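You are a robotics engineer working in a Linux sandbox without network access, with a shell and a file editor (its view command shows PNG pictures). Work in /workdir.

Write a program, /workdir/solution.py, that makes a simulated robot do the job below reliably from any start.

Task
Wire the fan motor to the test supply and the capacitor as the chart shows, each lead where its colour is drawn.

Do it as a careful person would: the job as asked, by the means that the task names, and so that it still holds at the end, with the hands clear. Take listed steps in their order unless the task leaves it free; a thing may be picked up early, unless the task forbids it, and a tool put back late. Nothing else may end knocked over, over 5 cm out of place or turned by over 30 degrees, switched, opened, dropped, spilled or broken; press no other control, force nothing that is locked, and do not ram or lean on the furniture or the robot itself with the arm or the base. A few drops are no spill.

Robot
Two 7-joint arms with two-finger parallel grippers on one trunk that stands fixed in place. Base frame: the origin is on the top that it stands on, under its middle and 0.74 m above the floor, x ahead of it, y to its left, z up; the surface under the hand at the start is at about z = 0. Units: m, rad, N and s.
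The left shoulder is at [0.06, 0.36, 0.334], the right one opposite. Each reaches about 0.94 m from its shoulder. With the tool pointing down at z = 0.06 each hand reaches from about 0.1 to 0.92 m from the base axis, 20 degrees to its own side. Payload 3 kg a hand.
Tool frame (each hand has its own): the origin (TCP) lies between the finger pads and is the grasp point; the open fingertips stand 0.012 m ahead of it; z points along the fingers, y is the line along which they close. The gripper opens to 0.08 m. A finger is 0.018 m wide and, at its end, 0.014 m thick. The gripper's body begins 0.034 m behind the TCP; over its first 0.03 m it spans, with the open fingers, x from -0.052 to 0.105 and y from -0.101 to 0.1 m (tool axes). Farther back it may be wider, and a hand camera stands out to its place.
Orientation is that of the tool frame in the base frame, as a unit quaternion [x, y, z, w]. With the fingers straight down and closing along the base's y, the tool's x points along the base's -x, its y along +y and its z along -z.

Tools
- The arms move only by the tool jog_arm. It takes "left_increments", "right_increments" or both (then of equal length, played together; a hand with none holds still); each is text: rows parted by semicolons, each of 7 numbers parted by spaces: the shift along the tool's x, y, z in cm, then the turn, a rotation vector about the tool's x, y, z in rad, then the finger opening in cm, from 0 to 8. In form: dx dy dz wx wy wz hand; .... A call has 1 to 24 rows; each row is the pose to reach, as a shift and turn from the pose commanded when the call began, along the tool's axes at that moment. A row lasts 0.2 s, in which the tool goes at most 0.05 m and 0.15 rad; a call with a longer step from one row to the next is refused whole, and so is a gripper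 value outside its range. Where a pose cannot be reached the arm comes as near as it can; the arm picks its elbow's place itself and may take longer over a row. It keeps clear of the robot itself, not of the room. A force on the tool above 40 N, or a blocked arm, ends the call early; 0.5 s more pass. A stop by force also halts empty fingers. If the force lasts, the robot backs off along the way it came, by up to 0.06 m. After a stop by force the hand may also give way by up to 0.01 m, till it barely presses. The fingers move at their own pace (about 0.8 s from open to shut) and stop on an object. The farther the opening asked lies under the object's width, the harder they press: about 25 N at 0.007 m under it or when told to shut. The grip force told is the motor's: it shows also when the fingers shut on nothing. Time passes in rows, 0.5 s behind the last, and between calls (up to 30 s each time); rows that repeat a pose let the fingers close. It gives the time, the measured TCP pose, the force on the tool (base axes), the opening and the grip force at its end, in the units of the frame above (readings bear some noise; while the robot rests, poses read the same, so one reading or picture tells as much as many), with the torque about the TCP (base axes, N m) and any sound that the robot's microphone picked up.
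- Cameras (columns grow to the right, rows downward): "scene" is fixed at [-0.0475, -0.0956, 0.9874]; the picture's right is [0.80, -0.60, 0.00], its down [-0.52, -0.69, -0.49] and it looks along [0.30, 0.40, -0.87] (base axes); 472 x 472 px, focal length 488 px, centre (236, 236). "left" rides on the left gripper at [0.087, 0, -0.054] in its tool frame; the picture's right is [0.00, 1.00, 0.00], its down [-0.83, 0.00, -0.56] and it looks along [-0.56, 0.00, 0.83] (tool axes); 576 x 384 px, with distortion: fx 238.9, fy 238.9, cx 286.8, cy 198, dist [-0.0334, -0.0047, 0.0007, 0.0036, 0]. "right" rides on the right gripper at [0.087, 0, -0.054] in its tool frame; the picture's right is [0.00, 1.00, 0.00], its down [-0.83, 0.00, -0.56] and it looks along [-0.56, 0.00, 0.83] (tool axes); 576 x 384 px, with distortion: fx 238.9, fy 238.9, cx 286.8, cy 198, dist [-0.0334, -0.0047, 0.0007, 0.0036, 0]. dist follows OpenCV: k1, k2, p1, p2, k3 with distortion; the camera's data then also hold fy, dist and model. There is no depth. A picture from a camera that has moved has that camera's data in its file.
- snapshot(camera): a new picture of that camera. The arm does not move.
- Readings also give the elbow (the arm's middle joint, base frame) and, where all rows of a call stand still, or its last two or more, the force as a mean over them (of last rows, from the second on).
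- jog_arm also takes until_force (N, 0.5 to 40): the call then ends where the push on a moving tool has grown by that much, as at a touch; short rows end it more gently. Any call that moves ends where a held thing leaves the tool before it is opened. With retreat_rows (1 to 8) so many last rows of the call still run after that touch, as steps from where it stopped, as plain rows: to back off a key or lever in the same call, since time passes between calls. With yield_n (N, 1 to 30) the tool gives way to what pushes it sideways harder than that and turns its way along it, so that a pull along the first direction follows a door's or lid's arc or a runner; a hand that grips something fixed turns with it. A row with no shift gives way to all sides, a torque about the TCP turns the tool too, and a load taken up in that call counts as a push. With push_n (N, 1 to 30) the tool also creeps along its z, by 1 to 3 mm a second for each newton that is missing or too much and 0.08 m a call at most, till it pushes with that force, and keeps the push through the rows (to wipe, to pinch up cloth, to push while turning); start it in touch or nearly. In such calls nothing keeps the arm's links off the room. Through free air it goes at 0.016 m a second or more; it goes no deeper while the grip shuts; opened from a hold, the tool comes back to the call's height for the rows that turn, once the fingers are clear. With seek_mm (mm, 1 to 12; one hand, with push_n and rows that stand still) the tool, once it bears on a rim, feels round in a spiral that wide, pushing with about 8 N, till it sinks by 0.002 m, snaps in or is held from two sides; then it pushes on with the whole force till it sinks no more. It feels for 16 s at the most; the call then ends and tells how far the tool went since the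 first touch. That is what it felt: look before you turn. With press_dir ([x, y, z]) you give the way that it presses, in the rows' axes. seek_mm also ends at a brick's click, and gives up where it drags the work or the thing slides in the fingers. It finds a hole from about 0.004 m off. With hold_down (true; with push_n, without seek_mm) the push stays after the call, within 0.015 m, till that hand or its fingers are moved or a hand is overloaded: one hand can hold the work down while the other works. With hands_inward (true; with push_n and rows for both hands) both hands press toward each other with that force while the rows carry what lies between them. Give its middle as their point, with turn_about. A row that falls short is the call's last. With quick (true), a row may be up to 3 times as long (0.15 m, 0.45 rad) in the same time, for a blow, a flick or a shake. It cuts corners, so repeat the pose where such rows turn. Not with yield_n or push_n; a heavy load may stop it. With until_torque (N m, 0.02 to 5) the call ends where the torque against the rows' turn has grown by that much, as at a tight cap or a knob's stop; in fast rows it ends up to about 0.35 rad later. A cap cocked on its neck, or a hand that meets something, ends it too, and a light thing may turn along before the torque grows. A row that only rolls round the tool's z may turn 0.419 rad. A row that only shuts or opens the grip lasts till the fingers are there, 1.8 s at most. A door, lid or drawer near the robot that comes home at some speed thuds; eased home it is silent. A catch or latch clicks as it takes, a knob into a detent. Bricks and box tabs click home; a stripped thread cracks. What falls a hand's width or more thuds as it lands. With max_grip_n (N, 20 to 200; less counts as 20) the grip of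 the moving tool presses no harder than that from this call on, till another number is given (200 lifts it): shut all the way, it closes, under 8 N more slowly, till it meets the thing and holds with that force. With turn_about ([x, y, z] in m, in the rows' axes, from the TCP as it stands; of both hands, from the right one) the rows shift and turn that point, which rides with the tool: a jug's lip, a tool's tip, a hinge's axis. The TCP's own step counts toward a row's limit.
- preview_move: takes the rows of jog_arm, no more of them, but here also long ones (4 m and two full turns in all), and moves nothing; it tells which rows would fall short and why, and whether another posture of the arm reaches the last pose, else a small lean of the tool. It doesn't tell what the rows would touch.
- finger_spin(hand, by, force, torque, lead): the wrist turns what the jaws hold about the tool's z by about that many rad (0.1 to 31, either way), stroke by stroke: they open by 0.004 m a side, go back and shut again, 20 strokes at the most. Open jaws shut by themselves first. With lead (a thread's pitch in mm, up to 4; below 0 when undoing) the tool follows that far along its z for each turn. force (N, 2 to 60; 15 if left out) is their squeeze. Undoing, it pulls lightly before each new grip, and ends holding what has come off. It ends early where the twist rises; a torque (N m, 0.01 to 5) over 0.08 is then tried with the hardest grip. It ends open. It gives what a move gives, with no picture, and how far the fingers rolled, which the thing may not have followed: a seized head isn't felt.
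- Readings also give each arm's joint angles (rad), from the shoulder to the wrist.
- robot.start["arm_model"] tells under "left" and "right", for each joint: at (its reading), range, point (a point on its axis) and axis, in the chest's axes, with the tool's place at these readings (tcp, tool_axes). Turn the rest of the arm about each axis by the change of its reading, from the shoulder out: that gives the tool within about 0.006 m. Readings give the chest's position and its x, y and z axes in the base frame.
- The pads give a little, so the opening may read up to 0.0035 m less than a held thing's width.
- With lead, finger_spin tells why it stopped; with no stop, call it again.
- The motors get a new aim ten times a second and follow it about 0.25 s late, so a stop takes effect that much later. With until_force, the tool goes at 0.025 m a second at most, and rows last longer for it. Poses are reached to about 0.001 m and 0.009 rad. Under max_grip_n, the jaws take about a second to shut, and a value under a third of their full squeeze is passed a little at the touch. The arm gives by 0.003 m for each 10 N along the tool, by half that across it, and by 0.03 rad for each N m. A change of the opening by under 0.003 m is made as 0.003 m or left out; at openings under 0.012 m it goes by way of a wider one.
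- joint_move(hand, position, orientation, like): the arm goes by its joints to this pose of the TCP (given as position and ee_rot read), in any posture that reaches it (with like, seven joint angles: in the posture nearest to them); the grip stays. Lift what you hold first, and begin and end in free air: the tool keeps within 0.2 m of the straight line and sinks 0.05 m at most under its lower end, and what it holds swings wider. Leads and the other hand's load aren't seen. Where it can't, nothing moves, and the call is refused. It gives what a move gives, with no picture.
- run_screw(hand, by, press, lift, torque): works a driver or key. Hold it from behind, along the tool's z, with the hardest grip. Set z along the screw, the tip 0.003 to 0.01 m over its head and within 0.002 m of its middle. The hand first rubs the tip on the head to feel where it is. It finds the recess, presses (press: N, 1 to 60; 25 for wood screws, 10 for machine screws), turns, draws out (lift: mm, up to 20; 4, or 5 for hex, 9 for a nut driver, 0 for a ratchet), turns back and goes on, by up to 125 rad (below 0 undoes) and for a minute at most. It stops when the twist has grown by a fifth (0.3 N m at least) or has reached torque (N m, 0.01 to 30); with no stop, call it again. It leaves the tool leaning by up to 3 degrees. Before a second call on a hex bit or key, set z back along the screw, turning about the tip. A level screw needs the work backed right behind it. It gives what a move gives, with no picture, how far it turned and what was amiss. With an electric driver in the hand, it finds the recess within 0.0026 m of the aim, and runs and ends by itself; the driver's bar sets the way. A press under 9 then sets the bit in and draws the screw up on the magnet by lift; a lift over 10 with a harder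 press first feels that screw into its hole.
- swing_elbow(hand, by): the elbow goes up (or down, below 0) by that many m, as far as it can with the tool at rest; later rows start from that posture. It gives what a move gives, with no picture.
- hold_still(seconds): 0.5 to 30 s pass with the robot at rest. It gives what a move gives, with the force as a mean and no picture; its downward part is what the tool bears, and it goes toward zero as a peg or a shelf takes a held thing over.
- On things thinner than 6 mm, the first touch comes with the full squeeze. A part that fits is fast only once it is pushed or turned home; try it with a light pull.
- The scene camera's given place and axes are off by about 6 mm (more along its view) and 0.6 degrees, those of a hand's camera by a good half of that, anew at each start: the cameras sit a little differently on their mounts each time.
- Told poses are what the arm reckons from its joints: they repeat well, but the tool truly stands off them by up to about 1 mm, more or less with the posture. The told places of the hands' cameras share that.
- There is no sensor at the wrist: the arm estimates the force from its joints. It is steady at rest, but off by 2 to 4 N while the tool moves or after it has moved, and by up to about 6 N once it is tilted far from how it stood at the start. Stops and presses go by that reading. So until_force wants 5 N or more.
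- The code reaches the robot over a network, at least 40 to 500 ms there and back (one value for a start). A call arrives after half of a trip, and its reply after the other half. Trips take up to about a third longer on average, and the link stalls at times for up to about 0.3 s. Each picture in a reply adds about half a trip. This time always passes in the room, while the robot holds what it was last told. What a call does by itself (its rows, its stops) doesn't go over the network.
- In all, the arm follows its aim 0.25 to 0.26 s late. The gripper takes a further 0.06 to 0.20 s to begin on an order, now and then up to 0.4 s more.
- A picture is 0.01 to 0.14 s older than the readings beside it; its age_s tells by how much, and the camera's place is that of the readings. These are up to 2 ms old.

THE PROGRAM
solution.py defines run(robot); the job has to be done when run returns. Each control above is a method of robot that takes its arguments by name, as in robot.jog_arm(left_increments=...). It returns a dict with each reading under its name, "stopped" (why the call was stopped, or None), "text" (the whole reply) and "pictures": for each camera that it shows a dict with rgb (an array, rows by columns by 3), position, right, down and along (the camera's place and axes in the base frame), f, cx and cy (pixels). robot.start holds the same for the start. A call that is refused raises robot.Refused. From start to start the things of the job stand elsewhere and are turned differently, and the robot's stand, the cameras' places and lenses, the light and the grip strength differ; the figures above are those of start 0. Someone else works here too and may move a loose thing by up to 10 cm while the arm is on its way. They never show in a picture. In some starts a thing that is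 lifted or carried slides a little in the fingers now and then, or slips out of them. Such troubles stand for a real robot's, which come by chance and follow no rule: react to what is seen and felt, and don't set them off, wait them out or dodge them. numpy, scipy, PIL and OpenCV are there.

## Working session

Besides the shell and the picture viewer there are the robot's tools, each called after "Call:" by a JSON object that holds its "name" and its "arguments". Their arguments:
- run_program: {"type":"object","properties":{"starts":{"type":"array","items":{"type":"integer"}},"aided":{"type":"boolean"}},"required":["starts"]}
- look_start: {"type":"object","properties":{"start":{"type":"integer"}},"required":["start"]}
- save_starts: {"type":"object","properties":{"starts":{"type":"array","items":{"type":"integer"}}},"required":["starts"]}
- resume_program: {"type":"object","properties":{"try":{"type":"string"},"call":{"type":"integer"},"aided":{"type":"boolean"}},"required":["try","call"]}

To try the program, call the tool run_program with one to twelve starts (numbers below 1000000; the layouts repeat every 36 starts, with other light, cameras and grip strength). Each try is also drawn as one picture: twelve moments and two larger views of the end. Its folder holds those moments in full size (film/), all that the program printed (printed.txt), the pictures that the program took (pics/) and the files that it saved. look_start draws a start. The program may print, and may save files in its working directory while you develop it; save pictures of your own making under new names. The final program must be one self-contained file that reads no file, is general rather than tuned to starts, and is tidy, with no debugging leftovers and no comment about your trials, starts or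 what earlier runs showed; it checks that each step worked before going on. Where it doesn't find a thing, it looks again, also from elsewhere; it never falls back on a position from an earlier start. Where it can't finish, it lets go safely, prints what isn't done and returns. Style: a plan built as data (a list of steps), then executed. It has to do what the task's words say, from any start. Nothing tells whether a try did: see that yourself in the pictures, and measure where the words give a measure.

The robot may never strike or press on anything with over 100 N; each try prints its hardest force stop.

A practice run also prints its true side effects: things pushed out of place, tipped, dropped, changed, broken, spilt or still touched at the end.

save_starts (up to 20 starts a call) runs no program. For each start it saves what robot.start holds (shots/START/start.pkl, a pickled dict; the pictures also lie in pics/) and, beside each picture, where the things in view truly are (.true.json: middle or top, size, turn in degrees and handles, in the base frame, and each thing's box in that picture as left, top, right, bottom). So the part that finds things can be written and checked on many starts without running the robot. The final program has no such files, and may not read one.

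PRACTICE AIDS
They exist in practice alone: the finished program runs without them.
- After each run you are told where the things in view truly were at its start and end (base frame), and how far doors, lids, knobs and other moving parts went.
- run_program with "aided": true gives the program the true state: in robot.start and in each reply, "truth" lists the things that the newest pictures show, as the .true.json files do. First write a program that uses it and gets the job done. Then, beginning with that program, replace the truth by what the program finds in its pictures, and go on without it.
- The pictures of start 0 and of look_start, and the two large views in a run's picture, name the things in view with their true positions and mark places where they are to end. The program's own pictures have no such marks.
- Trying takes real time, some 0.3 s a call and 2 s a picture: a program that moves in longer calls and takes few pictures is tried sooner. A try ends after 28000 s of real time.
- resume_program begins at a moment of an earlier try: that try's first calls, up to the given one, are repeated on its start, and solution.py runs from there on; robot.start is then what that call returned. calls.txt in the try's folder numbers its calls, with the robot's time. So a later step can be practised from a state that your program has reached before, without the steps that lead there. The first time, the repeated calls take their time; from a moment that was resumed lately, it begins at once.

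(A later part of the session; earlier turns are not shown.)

```bash
cd /workdir && cat src/bench.py; cat my/debug.py; cat solution.py; cat my/sol_dev.py; cat my/e_head.py; cat my/dev.py
```

```text
# ---------------------------------------------------------------- looking round

CAMERA = np.array([0.087, 0, -0.054])
CAMERA_DROP = np.radians(56)  # how far the camera looks down when the fingers point straight down
# Where the panels and the chart may stand, until they are found.
PANEL_AREA = [Box((0.2, 0.12, 0), (0.45, 0.76, 0.135)),
              Box((0, 0.17, -0.07), (0.3, 0.71, 0), (0.36, 0, 0.14), turn(1, -np.radians(68))),
              Box((-2, 0.98, 0), (2, 2, 2)), Box((0.15, -0.9, 0), (0.9, -0.08, 0.15)), Box((0.35, -0.9, 0), (0.9, -0.05, 0.27))]
# Places from which to look for the sockets, and where to aim.
SOCKET_VIEWS = (((0.05, 0.68, 0.18), (0.25, 0.58, 0.04)), ((0.06, 0.6, 0.15), (0.25, 0.53, 0.04)),
                ((0.11, 0.13, 0.2), (0.25, 0.25, 0.04)), ((0.08, 0.16, 0.16), (0.25, 0.27, 0.04)),
                ((0.02, 0.72, 0.14), (0.25, 0.64, 0.04)), ((0.1, 0.08, 0.15), (0.25, 0.22, 0.04)),
                ((0.03, 0.57, 0.2), (0.25, 0.5, 0.04)))
SPOTS = grid(np.arange(-0.08, 0.6, 0.025), np.arange(-0.14, 1.0, 0.025), [HALF])
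TETHER = 0.3  # how far apart the boots of a lead's plugs may be taken

# A loose plug: its spot (x, y, yaw), spots along its cable, and how often a lead had been taken when it was seen.
Plug = namedtuple("Plug", "colour spot cable seen")


def camera_pose(eye, yaw, drop, roll=0.0):
    """The tool's pose that puts its camera at the eye, looking along yaw and down by drop."""
    axes = turn(2, yaw) @ turn(1, drop) @ turn(0, roll) @ turn(1, -CAMERA_DROP) @ DOWN
    return eye - axes @ CAMERA, axes


def poses_to_see(eye, target):
    """Tool poses that show the target from about the eye, the truest first."""
    outward = np.sign(eye[1] - 0.36)
    poses = []
    for shift in ((0, 0, 0), (0, 0, 0.02), (0, 0.02 * outward, 0), (0, 0.03 * outward, 0.03), (-0.03, 0.03 * outward, 0.05)):
        place_of_eye = np.add(eye, shift)
        x, y, z = unit(target - place_of_eye)
        poses += [camera_pose(place_of_eye, np.arctan2(y, x), np.arcsin(-z) + tip, roll)
                  for tip in (0, 0.2, -0.2) for roll in (0, 0.3, -0.3)]
    return poses


def in_sight(pose, points):
    """How well a hand's camera shows points on the bench, from 0 to 1, if nothing stands between."""
    eye = pose[0] + pose[1] @ CAMERA
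    ahead, side, up = ((points - eye) @ pose[1] @ DOWN @ turn(1, CAMERA_DROP)).T
    framed = (np.abs(side) < 1.05 * ahead) & (up > -0.68 * ahead) & (up < 0.25 * ahead)
    return framed * ramp(norm(points - eye), 0.5, 0.2) * ramp(unit(eye - points)[:, 2], 0.55, 0.9)


def lying(spot):
    """The frame of a plug on the bench: at the front of its body, x along the pin."""
    return np.r_[spot[:2], HALF], turn(2, spot[2])


class Bench:
    """What is known of the bench, and the ways to find out more."""

    def __init__(self, body):
        self.body = body
        self.mounts = {hand: np.zeros(6) for hand in HANDS}
        self.views = [(hand, View(body.state["pictures"][hand])) for hand in HANDS]
        self.sightings = []
        self.panels = None
        self.chart = None
        self.loose = []
        self.taken = 0
        self.seated = set()
        self.outlooks = []
        body.furniture = PANEL_AREA

    def mouth(self, socket):
        return socket_places(self.panels)[list(NAMES).index(socket)]

    def anchor(self, colour):
        """The boot of the plug of this colour that is already seated, if there is one."""
        return next((self.mouth(s) - (BODY + BOOT) * EX for s in self.seated if self.chart[s] == colour), None)

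    def plugs(self, colour):
        return [plug for plug in self.loose if plug.colour == colour]

    def due(self, colour):
        """How many plugs of a colour must still lie loose."""
        return 2 - sum(self.chart[socket] == colour for socket in self.seated)

    def set_clutter(self, target=None):
        """Counts all plugs but the target as obstacles."""
        self.body.clutter = (
            [Box((-BODY - BOOT - 0.01, -0.008, -0.012), (0, 0.008, 0.008), self.mouth(socket)) for socket in self.seated]
            + [Box((-BODY - BOOT / 2, -HALF, -HALF), (0, HALF, HALF), *lying(plug.spot)) for plug in self.loose if plug is not target])

    def picture(self, hand):
        return View(self.body.robot.snapshot(camera=hand)["pictures"][hand], self.mounts[hand])

    def look(self, hand, poses):
        """A picture from the first of the poses that the hand can get to, or None."""
        body = self.body
        body.park(other(hand))
        own, room = body.tool_clearance(poses, body.width(hand))
        for i in np.flatnonzero((own > 0.014) & (room > 0.012))[:40]:
            q = body.postures(hand, poses[i])
            if len(q):
                try:
                    body.go(hand, q[(body.effort(hand, q) + body.strain(hand, q)).argmin()])
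                    return self.picture(hand)
                except Trouble as why:
                    print(why)
        return None

    def survey(self):
        """Finds the sockets, and with their help how the cameras sit on the hands."""
        body, rings, pads = self.body, np.zeros((0, 3)), []
        for hand in HANDS:
            body.grip(hand, 0.03)
        body.park("right")
        pads += self.pads("right", self.picture("right"))
        for count, (eye, target) in enumerate(SOCKET_VIEWS, 1):
            view = self.look("left", poses_to_see(eye, target))
            if view is None:
                continue
            self.views.append(("left", view))
            pads += self.pads("left", view)
            rings = np.vstack([rings] + [ring[0] for ring in find_rings(view, (0.15, 0.08), (0.36, 0.8))])
            if count < 4 or len(rings) < 4:
                continue
            panels = match_panels(rings)[0]
            for _ in range(3):
                sockets = [(hand, view, *seen) for hand, view in self.views[2:] for seen in sight_sockets(view, panels)]
                panels, mounts = adjust(sockets + pads, panels)
            if np.bincount([PANEL[seen[2]] for seen in sockets], minlength=3).min() >= 3:
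                self.panels, self.mounts, body.furniture = panels, mounts, furniture(panels)
                for hand, view in self.views:
                    view.correct(mounts[hand])
                return
        raise Trouble("the sockets were not found")

    def pads(self, hand, view):
        return [(hand, view, *seen) for seen in sight_pads(view, *self.body.pose(hand), self.body.width(hand))]

    def read_chart(self):
        origin, axes = easel_frame(self.panels)
        dots = origin + 0.18 * axes[:, 0]
        for shift in ((-0.24, 0, 0.08), (-0.2, -0.05, 0.14), (-0.2, 0.05, 0.14), (-0.26, -0.08, 0.0)):
            view = self.look("left", poses_to_see(dots + shift, dots + 0.04 * EZ))
            self.chart = view and read_chart(view, self.panels)
            if self.chart:
                return
        raise Trouble("the chart could not be read")

    def hidden(self, hand, view, points):
        """Which points lie behind furniture, seated plugs or the robot."""
        body = self.body
        balls = np.vstack([body.arms[hand].balls(body.joints(hand), body.width(hand))[0], body.resting[other(hand)]])
        radii = np.tile(RADII + 0.003 * FINGER, 2)
        keep = norm(balls - view.position) > radii + 0.025
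        offsets, rays = balls[keep] - view.position, unit(points - view.position)
        along = np.clip(rays @ offsets.T, 0, norm(points - view.position)[:, None])
        behind = (norm(offsets - along[..., None] * rays[:, None]) < radii[keep]).any(1)
        seated = [Box((-BODY - BOOT, -HALF, -HALF), (0, HALF, HALF), self.mouth(socket)) for socket in self.seated]
        return behind | np.any([box.hides(view.position, points) for box in body.furniture + POLE_BASE + [POLE] + seated], 0)

    def note(self, hand, view, least=0.6):
        """Takes note of the loose plugs in a picture; tells how well it shows each spot of the bench."""
        def hidden(points):
            return self.hidden(hand, view, points) | (norm(points - view.position) > 0.5)

        def shown(points):
            return in_sight(self.body.pose(hand), points) * ~hidden(points)

        maps, loose = colour_maps(view), []
        for colour in filter(self.due, COLOURS):
            known = self.plugs(colour)
            for spot, _ in find_plugs(view, maps, colour, hidden, least)[:self.due(colour)]:
                cable = trace_cable(view, maps[colour], spot)
                for same in [plug for plug in known if norm(middle_of(plug.spot) - middle_of(spot)) < 0.02]:
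                    known = [plug for plug in known if plug is not same]
                    if same.seen == self.taken and len(same.cable) > len(cable) + 2:
                        cable = same.cable
                loose.append(Plug(colour, spot, cable, self.taken))
            known = [plug for plug in known if shown(middle_of(plug.spot)[None])[0] < 0.2]
            loose += known[:self.due(colour) - sum(plug.colour == colour for plug in loose)]
        self.loose = loose
        self.set_clutter()
        return shown(SPOTS)

    def list_outlooks(self):
        """Poses from which the left hand can look down on the bench, with what each of them shows."""
        foot = self.body.arms["left"].shoulder * [1, 1, 0]
        screens = self.body.furniture + POLE_BASE + [POLE, Box((-0.07, -0.07, 0), (0.07, 0.07, 0.4), foot)]
        for eye in grid(np.arange(0.02, 0.5, 0.09), np.arange(0, 0.95, 0.09), (0.2, 0.3)):
            clear = ~np.any([box.hides(eye, SPOTS) for box in screens], 0)
            poses = [camera_pose(eye, yaw, drop) for yaw in np.arange(8) * PI / 4 for drop in (1.15, 1.55)]
            own, room = self.body.tool_clearance(poses, 0.03)
            self.outlooks += [(pose, in_sight(pose, SPOTS) * clear) for pose, free in zip(poses, (own > 0.03) & (room > 0.02)) if free]

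    def search(self, colour):
        """The loose plugs of a colour as they lie now. Looks where they most likely are, from a new place each time."""
        def fresh():
            return [plug for plug in self.plugs(colour) if plug.seen == self.taken]

        if not self.outlooks:
            self.list_outlooks()
        anchor = self.anchor(colour)
        ends = [self.mouth(socket) * [1, 1.5, 1] - 0.22 * EY for socket in NAMES[PANEL != 1] if self.chart[socket] == colour]
        hints = np.array([plug.spot[:2] for plug in self.plugs(colour)] + [end[:2] for end in ends])
        weight = 0.03 + np.exp(-gaps(SPOTS[:, :2], hints) ** 2 / 0.02).sum(1)
        if anchor is not None:
            weight *= norm(SPOTS - anchor) < TETHER + 0.1
        outlooks = self.outlooks
        for count in range(10):
            if len(fresh()) >= (self.due(colour) if count < 2 else 1):
                break
            outlooks = sorted(outlooks, key=lambda outlook: -outlook[1] @ weight)
            view = self.look("left", [pose for pose, _ in outlooks])
            if view is None:
                break
            outlooks = [outlook for outlook in outlooks if norm(outlook[0][0] + outlook[0][1] @ CAMERA - view.position) > 0.04]
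            weight = weight * (1 - 0.9 * ramp(self.note("left", view, 0.6 if count < 3 else 0.48), 0, 0.4))
        if not fresh():
            raise Trouble(f"no loose {colour} plug was found")
        return fresh()
import json,builtins
_log=open('log.txt','w')
def LOG(*a): builtins.print(*a,file=_log,flush=True)
def print(*a,**k):
    LOG(*a)
    if not str(a[0]).startswith('DBG'): builtins.print(*a,**k)
def DEBUG(job,tag):
    b=job.body; be=job.bench
    if tag=='survey':
        LOG('panels',be.panels.round(4).tolist(),'mounts',{h:(m*1000).round(1).tolist() for h,m in be.mounts.items()},'t',b.state['time_s'],''.join(c[0] for c in be.chart.values()))
        json.dump({'panels':be.panels.tolist(),'mounts':{h:m.tolist() for h,m in be.mounts.items()}},open('cal.json','w'))
    if tag in('grip','before') and 'truth' in b.robot.start:
        hand,colour,hold=job.held.take.hand,job.held.take.plug.colour,job.held.take.hold
        r=b.robot.snapshot(camera=hand); p,a=b.pose(hand); p0,a0=grasp((np.zeros(3),np.eye(3)),hold); F=a@a0.T; o=p-F@p0
        T=[t for t in r['truth'] if t['name']==colour+' plug']
        if T:
            t=min(T,key=lambda t:norm(np.array(t['centre'])-p))
            LOG('  ',tag,'inhand',((np.array(t['centre'])-o)@F*1000+[12,0,0]).round(1),'tilt',t.get('tilt'),'w',b.width(hand),'t',b.state['time_s'])
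        else: LOG('  ',tag,'no truth')
    if tag=='end': LOG('end',b.state['time_s'],sorted(be.seated))
import pickle
_pic=Bench.picture; _count=[0]
def _picture(self,hand):
    r=self.body.robot.snapshot(camera=hand); _count[0]+=1
    if self.panels is not None:
        pickle.dump(dict(hand=hand,pic=r['pictures'][hand],truth=r.get('truth'),state={k:v for k,v in self.body.state.items() if k not in('pictures','truth')},seated=set(self.seated),loose=[tuple(p) for p in self.loose],taken=self.taken,mounts=self.mounts,panels=self.panels,resting=self.body.resting),open(f'snap{_count[0]:02d}.pkl','wb'))
    return View(r['pictures'][hand],self.mounts[hand])
Bench.picture=_picture
_note=Bench.note
def _n(self,hand,view,least=0.6):
    o=_note(self,hand,view,least); LOG('DBG note',_count[0],' '.join(f'{p.colour[:3]}({p.spot[0]:.3f},{p.spot[1]:.3f},{np.degrees(wrap(p.spot[2])):.0f}){len(p.cable)}' for p in self.loose if p.seen==self.taken)); return o
Bench.note=_n
_take=Job.take
def _t(self,route):
    w=route.take; h=w.hold; p=route.put.plug; f=lambda s:f'({s[0]:.3f},{s[1]:.3f},{np.degrees(wrap(s[2])):.0f})'
    LOG(f"GO {w.plug.colour}{f(w.plug.spot)} {w.hand[0]}{h.flip}/{np.degrees(h.pitch):.0f}",'cable%.0f'%(100*np.hypot(*h.site[:2])) if h.site else 'skew' if w.opening==WIDE else '','->',f(p.spot) if p else 'socket',f"cost {route.cost:.1f} t {self.body.state['time_s']:.0f} snap {_count[0]}")
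    return _take(self,route)
Job.take=_t
exec(open('/workdir/my/e_head.py').read())
def run(robot):
    job,b,be=setup(robot,5,'022_start5'); pl=job.planner
    be.seated=set(NAMES); be.set_clutter()
    o=pickle.load(open('/workdir/my/tuck4.pkl','rb'))[0]; path=o[5]; hand=o[1][0]
    ps=[b.arms[hand].pose(q) for q in path]
    b.park(other(hand)); b.grip(hand,o[1][1])
    up=b.track(hand,path[:1],[shifted(ps[0],h*EZ) for h in (.03,.06,.09)])[0][0,-1]
    b.go(hand,up)
    b.glide(hand,*ps[:7],until_force=8)
    for i in range(8,27,2):
        p=ps[i]; b.glide(hand,ps[i-1],p,until_force=10); r=b.state
        own,room=b.clearance(hand,b.joints(hand),.08)
        print('DBG',i,r[hand+'_ft_force'],r[hand+'_wrist_torque'],((b.pose(hand)[0]-p[0])*1000).round(1),round(own.min(),3),round(room.min(),3),(r['stopped'] or '')[:60])
        be.picture(hand)
        if r['stopped'] or norm(r[hand+'_ft_force'])>9: break
    leads(robot,hand,'at')
    if i==26:
        b.glide(hand,shifted(b.pose(hand),-.012*EX),until_force=10)
        b.glide(hand,withdrawn(b.pose(hand),.08),until_force=10); print(b.state['stopped']); be.picture(hand); leads(robot,hand,'after')
        if not b.state['stopped']:
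            b.park(hand); be.look('left',poses_to_see(np.array((.25,.2,.25)),np.array((.22,.34,.0)))); b.park('left')
for f in ('src/core','src/motion','src/vision','src/leads','src/panels','src/bench','src/plan','src/task','my/debug'): exec(compile(open(f'/workdir/{f}.py').read(),f,'exec'))
for f in ('src/core','src/motion','src/vision','src/leads','src/panels','src/bench','src/plan','src/task','my/debug'): exec(compile(open(f'/workdir/{f}.py').read(),f,'exec'))
def setup(robot,n,run):
    import json
    st=pickle.load(open(f'/workdir/shots/{n}/start.pkl','rb'))
    for k in ('arm_model','pictures'):
        if not robot.start.get(k): robot.start[k]=st[k]
    job=Job(robot); b,be=job.body,job.bench
    cal=json.load(open(f'/workdir/runs/{run}/cal.json'))
    be.panels=np.array(cal['panels']); be.mounts={h:np.array(m) for h,m in cal['mounts'].items()}; b.furniture=furniture(be.panels)
    be.chart=dict(LIVE='red',MAIN='red',NEUTRAL='black',COMMON='black',LINK='yellow',FEED='yellow',START='blue',OUT='blue')
    b.opening={h:b.width(h) for h in HANDS}
    return job,b,be
def leads(robot,hand,tag=''):
    for t in robot.snapshot(camera=hand)['truth']:
        if 'lead' in t['name'] and t['name'][0] in 'yb' and 'black' not in t['name'] and t['top_z']>.02: print(tag,t['name'][:3],t['centre'],'minx',min(t['corners']),'top',t['top_z'])
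import glob,json,sys,time,pickle,os
for f in ('src/core','src/motion','src/vision','src/leads','src/panels','src/bench','src/plan','src/task'): exec(open(f'/workdir/{f}.py').read())
np.set_printoptions(precision=4,suppress=True,linewidth=170)
def load(f):
    d=json.load(open(f[:-4]+'.json')); d['rgb']=cv2.imread(f)[:,:,::-1]; return d
def pics(run,cam='left'): return [f for f in sorted(glob.glob(f'/workdir/runs/{run}/pics/*_{cam}.png')) if '/000_' not in f]
def truth_plugs(n):
    out={}
    for f in glob.glob(f'/workdir/shots/{n%36}/pics/*.true.json')+glob.glob(f'/workdir/runs/007_start{n}/pics/*.true.json'):
        for t in json.load(open(f))['things']:
            if t['name'].endswith(' plug') and 'yaw' in t:
                d=heading(np.radians(t['yaw']+90)); out[tuple(np.round(t['centre'][:2],2))]=(t['name'].split()[0],np.array(t['centre'])*[1,1,0]+[0,0,.0065]+.012*d,np.arctan2(d[1],d[0]))
    return list(out.values())
OFFS={**{n:(0,0) for n in range(36)},4:(-.05,-.05),32:(-.05,0),10:(-.05,.05),27:(-.05,.05),29:(-.05,.05),2:(0,-.05),11:(0,-.05),25:(0,-.05)}
def draw(v,items,name=None,k=1):
    im=(255*(v.rgb/255)**.8).astype(np.uint8)[:,:,::-1].copy()
    if k!=1: im=cv2.resize(im,None,fx=k,fy=k,interpolation=cv2.INTER_CUBIC)
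    for spot,txt in items:
        P=(v.project(place(spot,np.array([(.018,0),(0,0),(0,.0065),(-.028,.0065),(-.028,-.0065),(0,-.0065),(0,0)])))+.5)*k-.5
        cv2.polylines(im,[np.round(P*8).astype(np.int32)],False,(0,255,0),1,cv2.LINE_AA,3); cv2.putText(im,txt,tuple(int(a) for a in P[0]+6),0,.35,(255,255,255),1)
    if name: cv2.putText(im,name,(3,12),0,.45,(0,255,255),1)
    return im
def sheet(ims,cols,f='/workdir/my/z.png'):
    ims=list(ims)
    while len(ims)%cols: ims.append(ims[0]*0)
    cv2.imwrite(f,np.vstack([np.hstack(ims[i:i+cols]) for i in range(0,len(ims),cols)]))
def crop(v,spot,txt='',half=.04,S=250,img=None):
    c=v.project(place(spot,np.array([(-.01,0)])))[0]; h=max(int(half*v.focal[0]/abs((place(spot,np.zeros((1,2)))[0]-v.position)@v.axes[:,2])),12); k=S/(2*h); x0,y0=int(c[0])-h,int(c[1])-h
    src=(255*(v.rgb/255)**.8).astype(np.uint8)[:,:,::-1] if img is None else cv2.cvtColor((np.clip(img,0,1)*255).astype(np.uint8),cv2.COLOR_GRAY2BGR)
    im=cv2.resize(cv2.copyMakeBorder(src,400,400,400,400,0)[y0+400:y0+400+2*h,x0+400:x0+400+2*h],(S,S),interpolation=cv2.INTER_CUBIC)
    P=(v.project(place(spot,np.array([(.018,0),(0,.0065),(-.028,.0065),(-.028,-.0065),(0,-.0065)])))+.5-[x0,y0])*k-.5
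    for p in P: cv2.circle(im,tuple(int(round(a)) for a in p),1,(0,255,0),-1)
    cv2.putText(im,txt,(3,12),0,.4,(0,255,255),1); return im
def overlay(v,B,k=2,g=.7):
    im=cv2.resize((255*(v.rgb/255)**g).astype(np.uint8)[:,:,::-1],None,fx=k,fy=k,interpolation=cv2.INTER_CUBIC)
    def line(P):
        if (((P-v.position)@v.axes[:,2])<.03).any(): return
        cv2.polylines(im,[np.round(((v.project(P)+.5)*k-.5)*8).astype(np.int32)],False,(0,255,0),1,cv2.LINE_AA,3)
    for b in B:
        if b.round_about is not None:
            a=np.linspace(0,2*PI,30); j=b.round_about
            for s in (-1,1):
                L=np.zeros((30,3)); L[:,j]=s*b.half[j]; L[:,j-1]=np.cos(a)*b.half[j-1]; L[:,j-2]=np.sin(a)*b.half[j-1]; line(b.middle+L@b.axes.T)
            continue
        for j in range(3):
            for s in ((1,1),(1,-1),(-1,1),(-1,-1)):
                L=np.zeros((8,3)); L[:,j]=np.linspace(-1,1,8); L[:,j-1],L[:,j-2]=s; line(b.middle+(L*b.half)@b.axes.T)
    return im

def DEBUG(*a): pass
def true_panels(n):
    ox,oy=OFFS[n%36]; return np.array([[.26+ox,.645+oy],[.26+ox,.49+oy],[.26+ox,.225+oy]])
CHART=dict(LIVE='red',MAIN='red',NEUTRAL='black',COMMON='black',LINK='yellow',FEED='yellow',START='blue',OUT='blue')
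exec(open('/workdir/my/fake.py').read())
def fake_job(n):
    j=Job(Fake(n%36)); j.bench.panels=true_panels(n); j.body.furniture=furniture(j.bench.panels); j.bench.chart=CHART
    j.bench.loose=[Plug(c,np.r_[f[:2],y],np.array([np.r_[(f-heading(y)*(.052+.01*k))[:2],y] for k in range(12)]),0) for c,f,y in truth_plugs(n)]
    return j
```

View /workdir/start0/pics/000_scene.png

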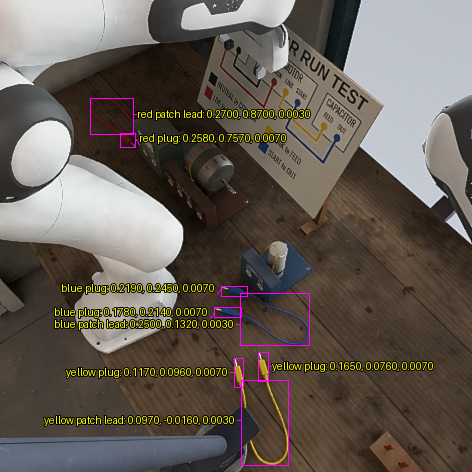

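```bash
cd /workdir && cat my/lg.sh my/sn.py; ls runs | tail -20; grep -v "route\|sweep" runs/022_start8/log.txt | cut -c1-220 | head -90
```

```text
#!/bin/bash
# compact log
for d in /workdir/runs/$1*; do echo "== $d"; grep -v "DBG   route\|DBG sweep\|DBG refused\|DBG note\|swing off\|inhand\|DBG aim\|^panels" $d/log.txt | sed 's/DBG //;s/\(True\|False\) .*/\1/' | cut -c1-${2:-150}; done
import sys,pickle,numpy as np,cv2,glob
# usage: sn.py run cols scale gamma n n n  -> my/z.png from snapNN.pkl
r=glob.glob('/workdir/runs/'+sys.argv[1]+'*')[0]; cols=int(sys.argv[2]); sc=float(sys.argv[3]); g=float(sys.argv[4])
ims=[]
for n in sys.argv[5:]:
    s=pickle.load(open(f'{r}/snap{int(n):02d}.pkl','rb'))
    im=(255*(np.asarray(s['pic']['rgb'])/255.)**g).astype(np.uint8)[...,::-1]
    im=cv2.resize(im,None,fx=sc,fy=sc,interpolation=cv2.INTER_CUBIC).copy()
    cv2.putText(im,f"{n} t{s['state']['time_s']:.0f}",(5,18),0,.6,(0,255,255),2); ims.append(im)
while len(ims)%cols: ims.append(0*ims[0])
cv2.imwrite('/workdir/my/z.png',np.vstack([np.hstack(ims[i:i+cols]) for i in range(0,len(ims),cols)]))
016_start16
017_start16
018_start16
019_start5
020_start0
020_start13
021_start0
022_start19
022_start5
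022_start8
023_start5
024_start19
025_start19
026_start19
027_start5
028_start5
029_start5
030_start5
031_start5
032_start5
DBG refused left [2.39, -1.09, -1.1, 2.94, -1.0, 1.81, -3.6] [1.93, -1.28, -0.7, 2.81, 0.0, 1.13, -2.82] [0.008, 0.047] it found no way there; nothing moved
panels [[0.2592, 0.6445], [0.2596, 0.4897], [0.2592, 0.2248]] mounts {'left': [-0.7, 3.6, -0.5, 6.4, 2.5, 2.4], 'right': [-0.7, 3.0, 3.5, -0.3, 0.3, 1.3]} t 59.5 rbbrybyb
DBG note 7 yel(0.154,0.076,120)1 yel(0.199,0.103,120)4 blu(0.328,0.117,95)4 blu(0.380,0.123,94)5
GO yellow(0.154,0.076,120) l0/10 skew -> socket cost 8.4 t 66 snap 7
DBG note 8 yel(0.154,0.078,120)8 yel(0.199,0.105,120)4 blu(0.328,0.117,95)4 blu(0.380,0.123,94)5
DBG aim [0.4 1.5 0.4] 1.0
   grip inhand [-0.3  0.4  0.3] tilt 90 w 0.0122 t 84.9
DBG refused left [-0.86, -0.06, 2.03, 2.93, -0.9, 0.55, -3.28] [0.33, 0.05, 0.81, 2.91, -1.02, 0.62, -3.2] [0.02, 0.038] it found no way there; nothing moved
DBG refused left [-1.19, -0.5, 2.09, 2.78, -2.18, -0.27, -2.94] [2.02, 0.54, -1.12, 2.81, -2.05, -0.31, -3.08] [0.021, 0.021] it found no way there; nothing moved
DBG refused left [-1.13, -0.59, 2.06, 2.73, -2.61, -0.35, -2.73] [2.11, 0.69, -1.24, 2.79, -2.3, -0.4, -3.1] [0.017, 0.016] it found no way there; nothing moved
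   before inhand [ 0.8  0.1 -0.2] tilt 90 w 0.0119 t 111.0
DBG push FEED [0.3 0.  0.6] True : it sank and bears again, or is held from two sides; the comm
DBG note 9 yel(0.239,0.132,-12)26
GO yellow(0.239,0.132,-12) l0/10  -> socket cost 7.0 t 125 snap 9
DBG note 10 yel(0.239,0.132,-12)26
DBG aim [-0.5  0.3 -0. ] 0.81
   grip inhand [ 1.7 -0.6  0.7] tilt 90 w 0.0122 t 145.8
   before inhand [ 1.9 -0.1  0.2] tilt 92 w 0.0119 t 172.4
DBG push LINK [-0.8 -0.4  0.3] True : it sank and bears again, or is held from two sides; the comm
DBG note 11 
DBG note 12 blu(0.328,0.116,95)28 blu(0.379,0.122,95)28
GO blue(0.328,0.116,95) l0/10  -> socket cost 3.9 t 204 snap 12
DBG note 13 blu(0.327,0.116,96)28
DBG aim [-0.4 -0.1  1.3] 0.69
   grip inhand [ 1.7 -1.   0.8] tilt 90 w 0.0122 t 222.5
DBG refused left [-0.84, -0.27, 1.7, 2.84, -2.32, -0.15, -2.86] [2.25, 0.26, -1.32, 2.8, -2.56, -0.16, -2.56] [0.018, 0.048] it found no way there; nothing moved
DBG refused left [-1.1, -0.47, 1.94, 2.78, -2.35, -0.28, -3.06] [1.97, 0.44, -1.07, 2.74, -2.6, -0.26, -2.74] [0.037, 0.012] it found no way there; nothing moved
   before inhand [ 1.4 -0.2  0.6] tilt 90 w 0.0119 t 241.6
DBG push OUT [-1.6  0.7  0.5] True : it sank and bears again, or is held from two sides; the comm
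DBG note 14 blu(0.325,0.099,0)28
GO blue(0.325,0.099,0) l1/6 skew -> socket cost 11.3 t 256 snap 14
DBG note 15 blu(0.325,0.099,1)28
DBG aim [0.1 0.4 1.3] 0.93
   grip inhand [-0.6  0.4  0.8] tilt 90 w 0.0122 t 272.8
   before inhand [ 0.1 -0.1  1.3] tilt 95 w 0.0119 t 308.7
DBG push START [ 1.1 -0.6 -0.3] True : the force on the tool passed its limit at 90 N (the readings
DBG note 16 red(0.365,0.777,-87)10 red(0.313,0.775,-86)16 bla(0.169,0.602,-117)28 bla(0.122,0.625,-117)28
GO black(0.122,0.625,-117) l1/35  -> socket cost 3.6 t 330 snap 16
DBG note 17 red(0.365,0.777,-87)10 red(0.313,0.775,-86)16 bla(0.122,0.625,-117)28 bla(0.169,0.603,-118)28
DBG aim [-0.5  0.1  0. ] 1.08
   grip inhand [ 0.  -0.8  0.6] tilt 90 w 0.0122 t 342.3
   before inhand [0.6 0.6 0.9] tilt 90 w 0.0122 t 357.8
DBG push NEUTRAL [0.7 0.9 0.4] True : it sank and bears again, or is held from two sides; the comm
DBG note 18 bla(0.181,0.599,-75)28
GO black(0.181,0.599,-75) l0/10 skew -> socket cost 5.2 t 371 snap 18
DBG note 19 bla(0.181,0.600,-70)28
DBG aim [-0.2  0.4  4.3] 0.79
   grip inhand [7. 1. 1.] tilt 90 w 0.0119 t 389.4
   before inhand [6.9 0.3 0.3] tilt 90 w 0.0119 t 402.3
DBG push COMMON [-6.5 -0.5  0.7] True : it sank and bears again, or is held from two sides; the comm
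DBG swing off left [ 0.06  0.17  0.06  0.01 -0.23 -0.11  0.46]
the left arm was stopped: stopped (left hand): the force on the tool passed its limit at 50 N (the readings are from after the stop); the commanded pose is now the measured one
DBG swing off left [ 0.31 -0.17 -0.21  0.3  -1.16 -0.49 -0.07]
the left arm was stopped: stopped (left hand): the force on the tool passed its limit at 64 N (the readings are from after the stop); the commanded pose is now the measured one
DBG swing off left [ 0.36 -0.02 -0.44  0.06 -0.69 -0.12  1.37]
the left arm was stopped: stopped (left hand): the force on the tool passed its limit at 48 N (the readings are from after the stop); the commanded pose is now the measured one
DBG swing off left [ 0.04  0.07 -0.2   0.14 -0.57 -0.23  0.55]
the left arm was stopped: stopped (left hand): the force on the tool passed its limit at 50 N (the readings are from after the stop); the commanded pose is now the measured one
DBG swing off left [ 0.1   0.02 -0.11  0.15 -0.74 -0.32 -0.02]
the left arm was stopped: stopped (left hand): the force on the tool passed its limit at 55 N (the readings are from after the stop); the commanded pose is now the measured one
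DBG swing off left [-0.1  -0.33 -0.11  0.76 -0.91 -0.75 -0.07]
the left arm was stopped: stopped (left hand): the force on the tool passed its limit at 52 N (the readings are from after the stop); the commanded pose is now the measured one
the left arm was stopped: stopped (left hand): the force on the tool passed its limit at 54 N (the readings are from after the stop); the commanded pose is now the measured one
DBG swing off left [ 0.18 -0.05 -0.15  0.17 -1.05 -0.14 -0.21]
the left arm was stopped: stopped (left hand): the force on the tool passed its limit at 58 N (the readings are from after the stop); the commanded pose is now the measured one
DBG swing off left [ 0.05 -0.03 -0.19  0.2  -0.33 -0.07  0.6 ]
the left arm was stopped: stopped (left hand): the force on the tool passed its limit at 50 N (the readings are from after the stop); the commanded pose is now the measured one
DBG swing off left [ 0.05 -0.2   0.1   0.7  -1.55 -0.94 -1.46]
the left arm was stopped: stopped (left hand): the force on the tool passed its limit at 72 N (the readings are from after the stop); the commanded pose is now the measured one
DBG swing off left [ 0.42  0.01 -0.51  0.52 -0.93 -0.69 -1.22]
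the left arm was stopped: stopped (left hand): the force on the tool passed its limit at 41 N (the readings are from after the stop); the commanded pose is now the measured one
DBG swing off left [-0.1  -0.58 -0.18  1.36 -0.78 -1.35 -0.71]
the left arm was stopped: stopped (left hand): the force on the tool passed its limit at 40 N (the readings are from after the stop); the commanded pose is now the measured one
DBG swing off left [-0.03 -0.28 -0.05  0.63 -0.33 -0.51 -0.36]
the left arm was stopped: stopped (left hand): the force on the tool passed its limit at 44 N (the readings are from after the stop); the commanded pose is now the measured one
DBG swing off left [ 0.15 -0.2  -0.19  0.4  -0.21 -0.28 -0.37]
the left arm was stopped: stopped (left hand): the force on the tool passed its limit at 45 N (the readings are from after the stop); the commanded pose is now the measured one
DBG swing off left [ 0.01  0.25 -0.15  0.11 -0.46 -0.17  1.17]
the left arm was stopped: stopped (left hand): the force on the tool passed its limit at 54 N (the readings are from after the stop); the commanded pose is now the measured one
DBG swing off left [ 0.27 -0.11 -0.4   0.31  0.07 -0.32 -0.2 ]
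the left arm was stopped: stopped (left hand): the force on the tool passed its limit at 52 N (the readings are from after the stop); the commanded pose is now the measured one
DBG swing off left [-0.51  0.21  0.46  0.07 -0.61  0.03  1.99]
the left arm was stopped: stopped (left hand): the force on the tool passed its limit at 57 N (the readings are from after the stop); the commanded pose is now the measured one
the left arm was stopped: stopped (left hand): the force on the tool passed its limit at 60 N (the readings are from after the stop); the commanded pose is now the measured one
DBG swing off left [ 0.02 -0.11 -0.05  0.24 -0.29 -0.1  -0.79]
the left arm was stopped: stopped (left hand): the force on the tool passed its limit at 44 N (the readings are from after the stop); the commanded pose is now the measured one
DBG swing off left [-0.01 -0.05  0.04  0.21 -0.38 -0.08 -0.68]
the left arm was stopped: stopped (left hand): the force on the tool passed its limit at 61 N (the readings are from after the stop); the commanded pose is now the measured one
DBG swing off left [ 0.17  0.05 -0.13  0.05 -0.23 -0.02 -0.39]
the left arm was stopped: stopped (left hand): the force on the tool passed its limit at 77 N (the readings are from after the stop); the commanded pose is now the measured one
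```

```bash
cd /workdir; ls runs/022_start8 | head -60; sed -n 1,5p runs/022_start8/calls.txt | cut -c1-300
```

```text
cal.json
calls.txt
film.png
log.txt
printed.txt
snap06.pkl
snap07.pkl
snap08.pkl
snap09.pkl
snap10.pkl
snap11.pkl
snap12.pkl
snap13.pkl
snap14.pkl
snap15.pkl
snap16.pkl
snap17.pkl
snap18.pkl
snap19.pkl
solution.py
1 1.5 s jog_arm
2 3.0 s jog_arm
3 5.8 s joint_move
4 6.0 s snapshot
5 9.1 s joint_move
```

```bash
cd /workdir && python3 my/sn.py 022_start8 2 1.3 0.6 16 17 18 19; ls runs/022_start8; sed -n 225,275p runs/022_start8/calls.txt | tr '\n' ';'
```

```text
cal.json
calls.txt
film.png
log.txt
printed.txt
snap06.pkl
snap07.pkl
snap08.pkl
snap09.pkl
snap10.pkl
snap11.pkl
snap12.pkl
snap13.pkl
snap14.pkl
snap15.pkl
snap16.pkl
snap17.pkl
snap18.pkl
snap19.pkl
solution.py
225 523.6 s joint_move;226 526.2 s joint_move;227 529.0 s joint_move;228 530.5 s joint_move;229 532.1 s joint_move;230 534.2 s joint_move;231 535.7 s joint_move;232 537.1 s joint_move;233 539.6 s joint_move;234 541.3 s joint_move;235 543.6 s joint_move;236 544.9 s joint_move;237 546.2 s joint_move;238 548.0 s joint_move;239 549.2 s joint_move;240 550.5 s joint_move;241 553.5 s joint_move;242 556.0 s joint_move;243 559.1 s joint_move;244 560.4 s joint_move;245 562.9 s joint_move;246 564.8 s joint_move;247 566.5 s joint_move;248 569.5 s joint_move;249 572.0 s joint_move;250 573.5 s joint_move;251 574.9 s joint_move;252 576.3 s joint_move;253 578.0 s joint_move;254 579.2 s joint_move;255 582.3 s joint_move;256 584.6 s joint_move;257 588.0 s joint_move;258 590.2 s joint_move;259 592.8 s joint_move;260 595.4 s joint_move;261 597.6 s joint_move;262 599.0 s joint_move;263 600.9 s joint_move;264 603.0 s joint_move;265 604.5 s joint_move;266 605.9 s joint_move;267 608.6 s joint_move;268 610.2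 s joint_move;269 612.8 s joint_move;270 614.1 s joint_move;271 615.4 s joint_move;272 617.2 s joint_move;273 618.5 s joint_move;274 619.7 s joint_move;275 622.8 s joint_move;
```

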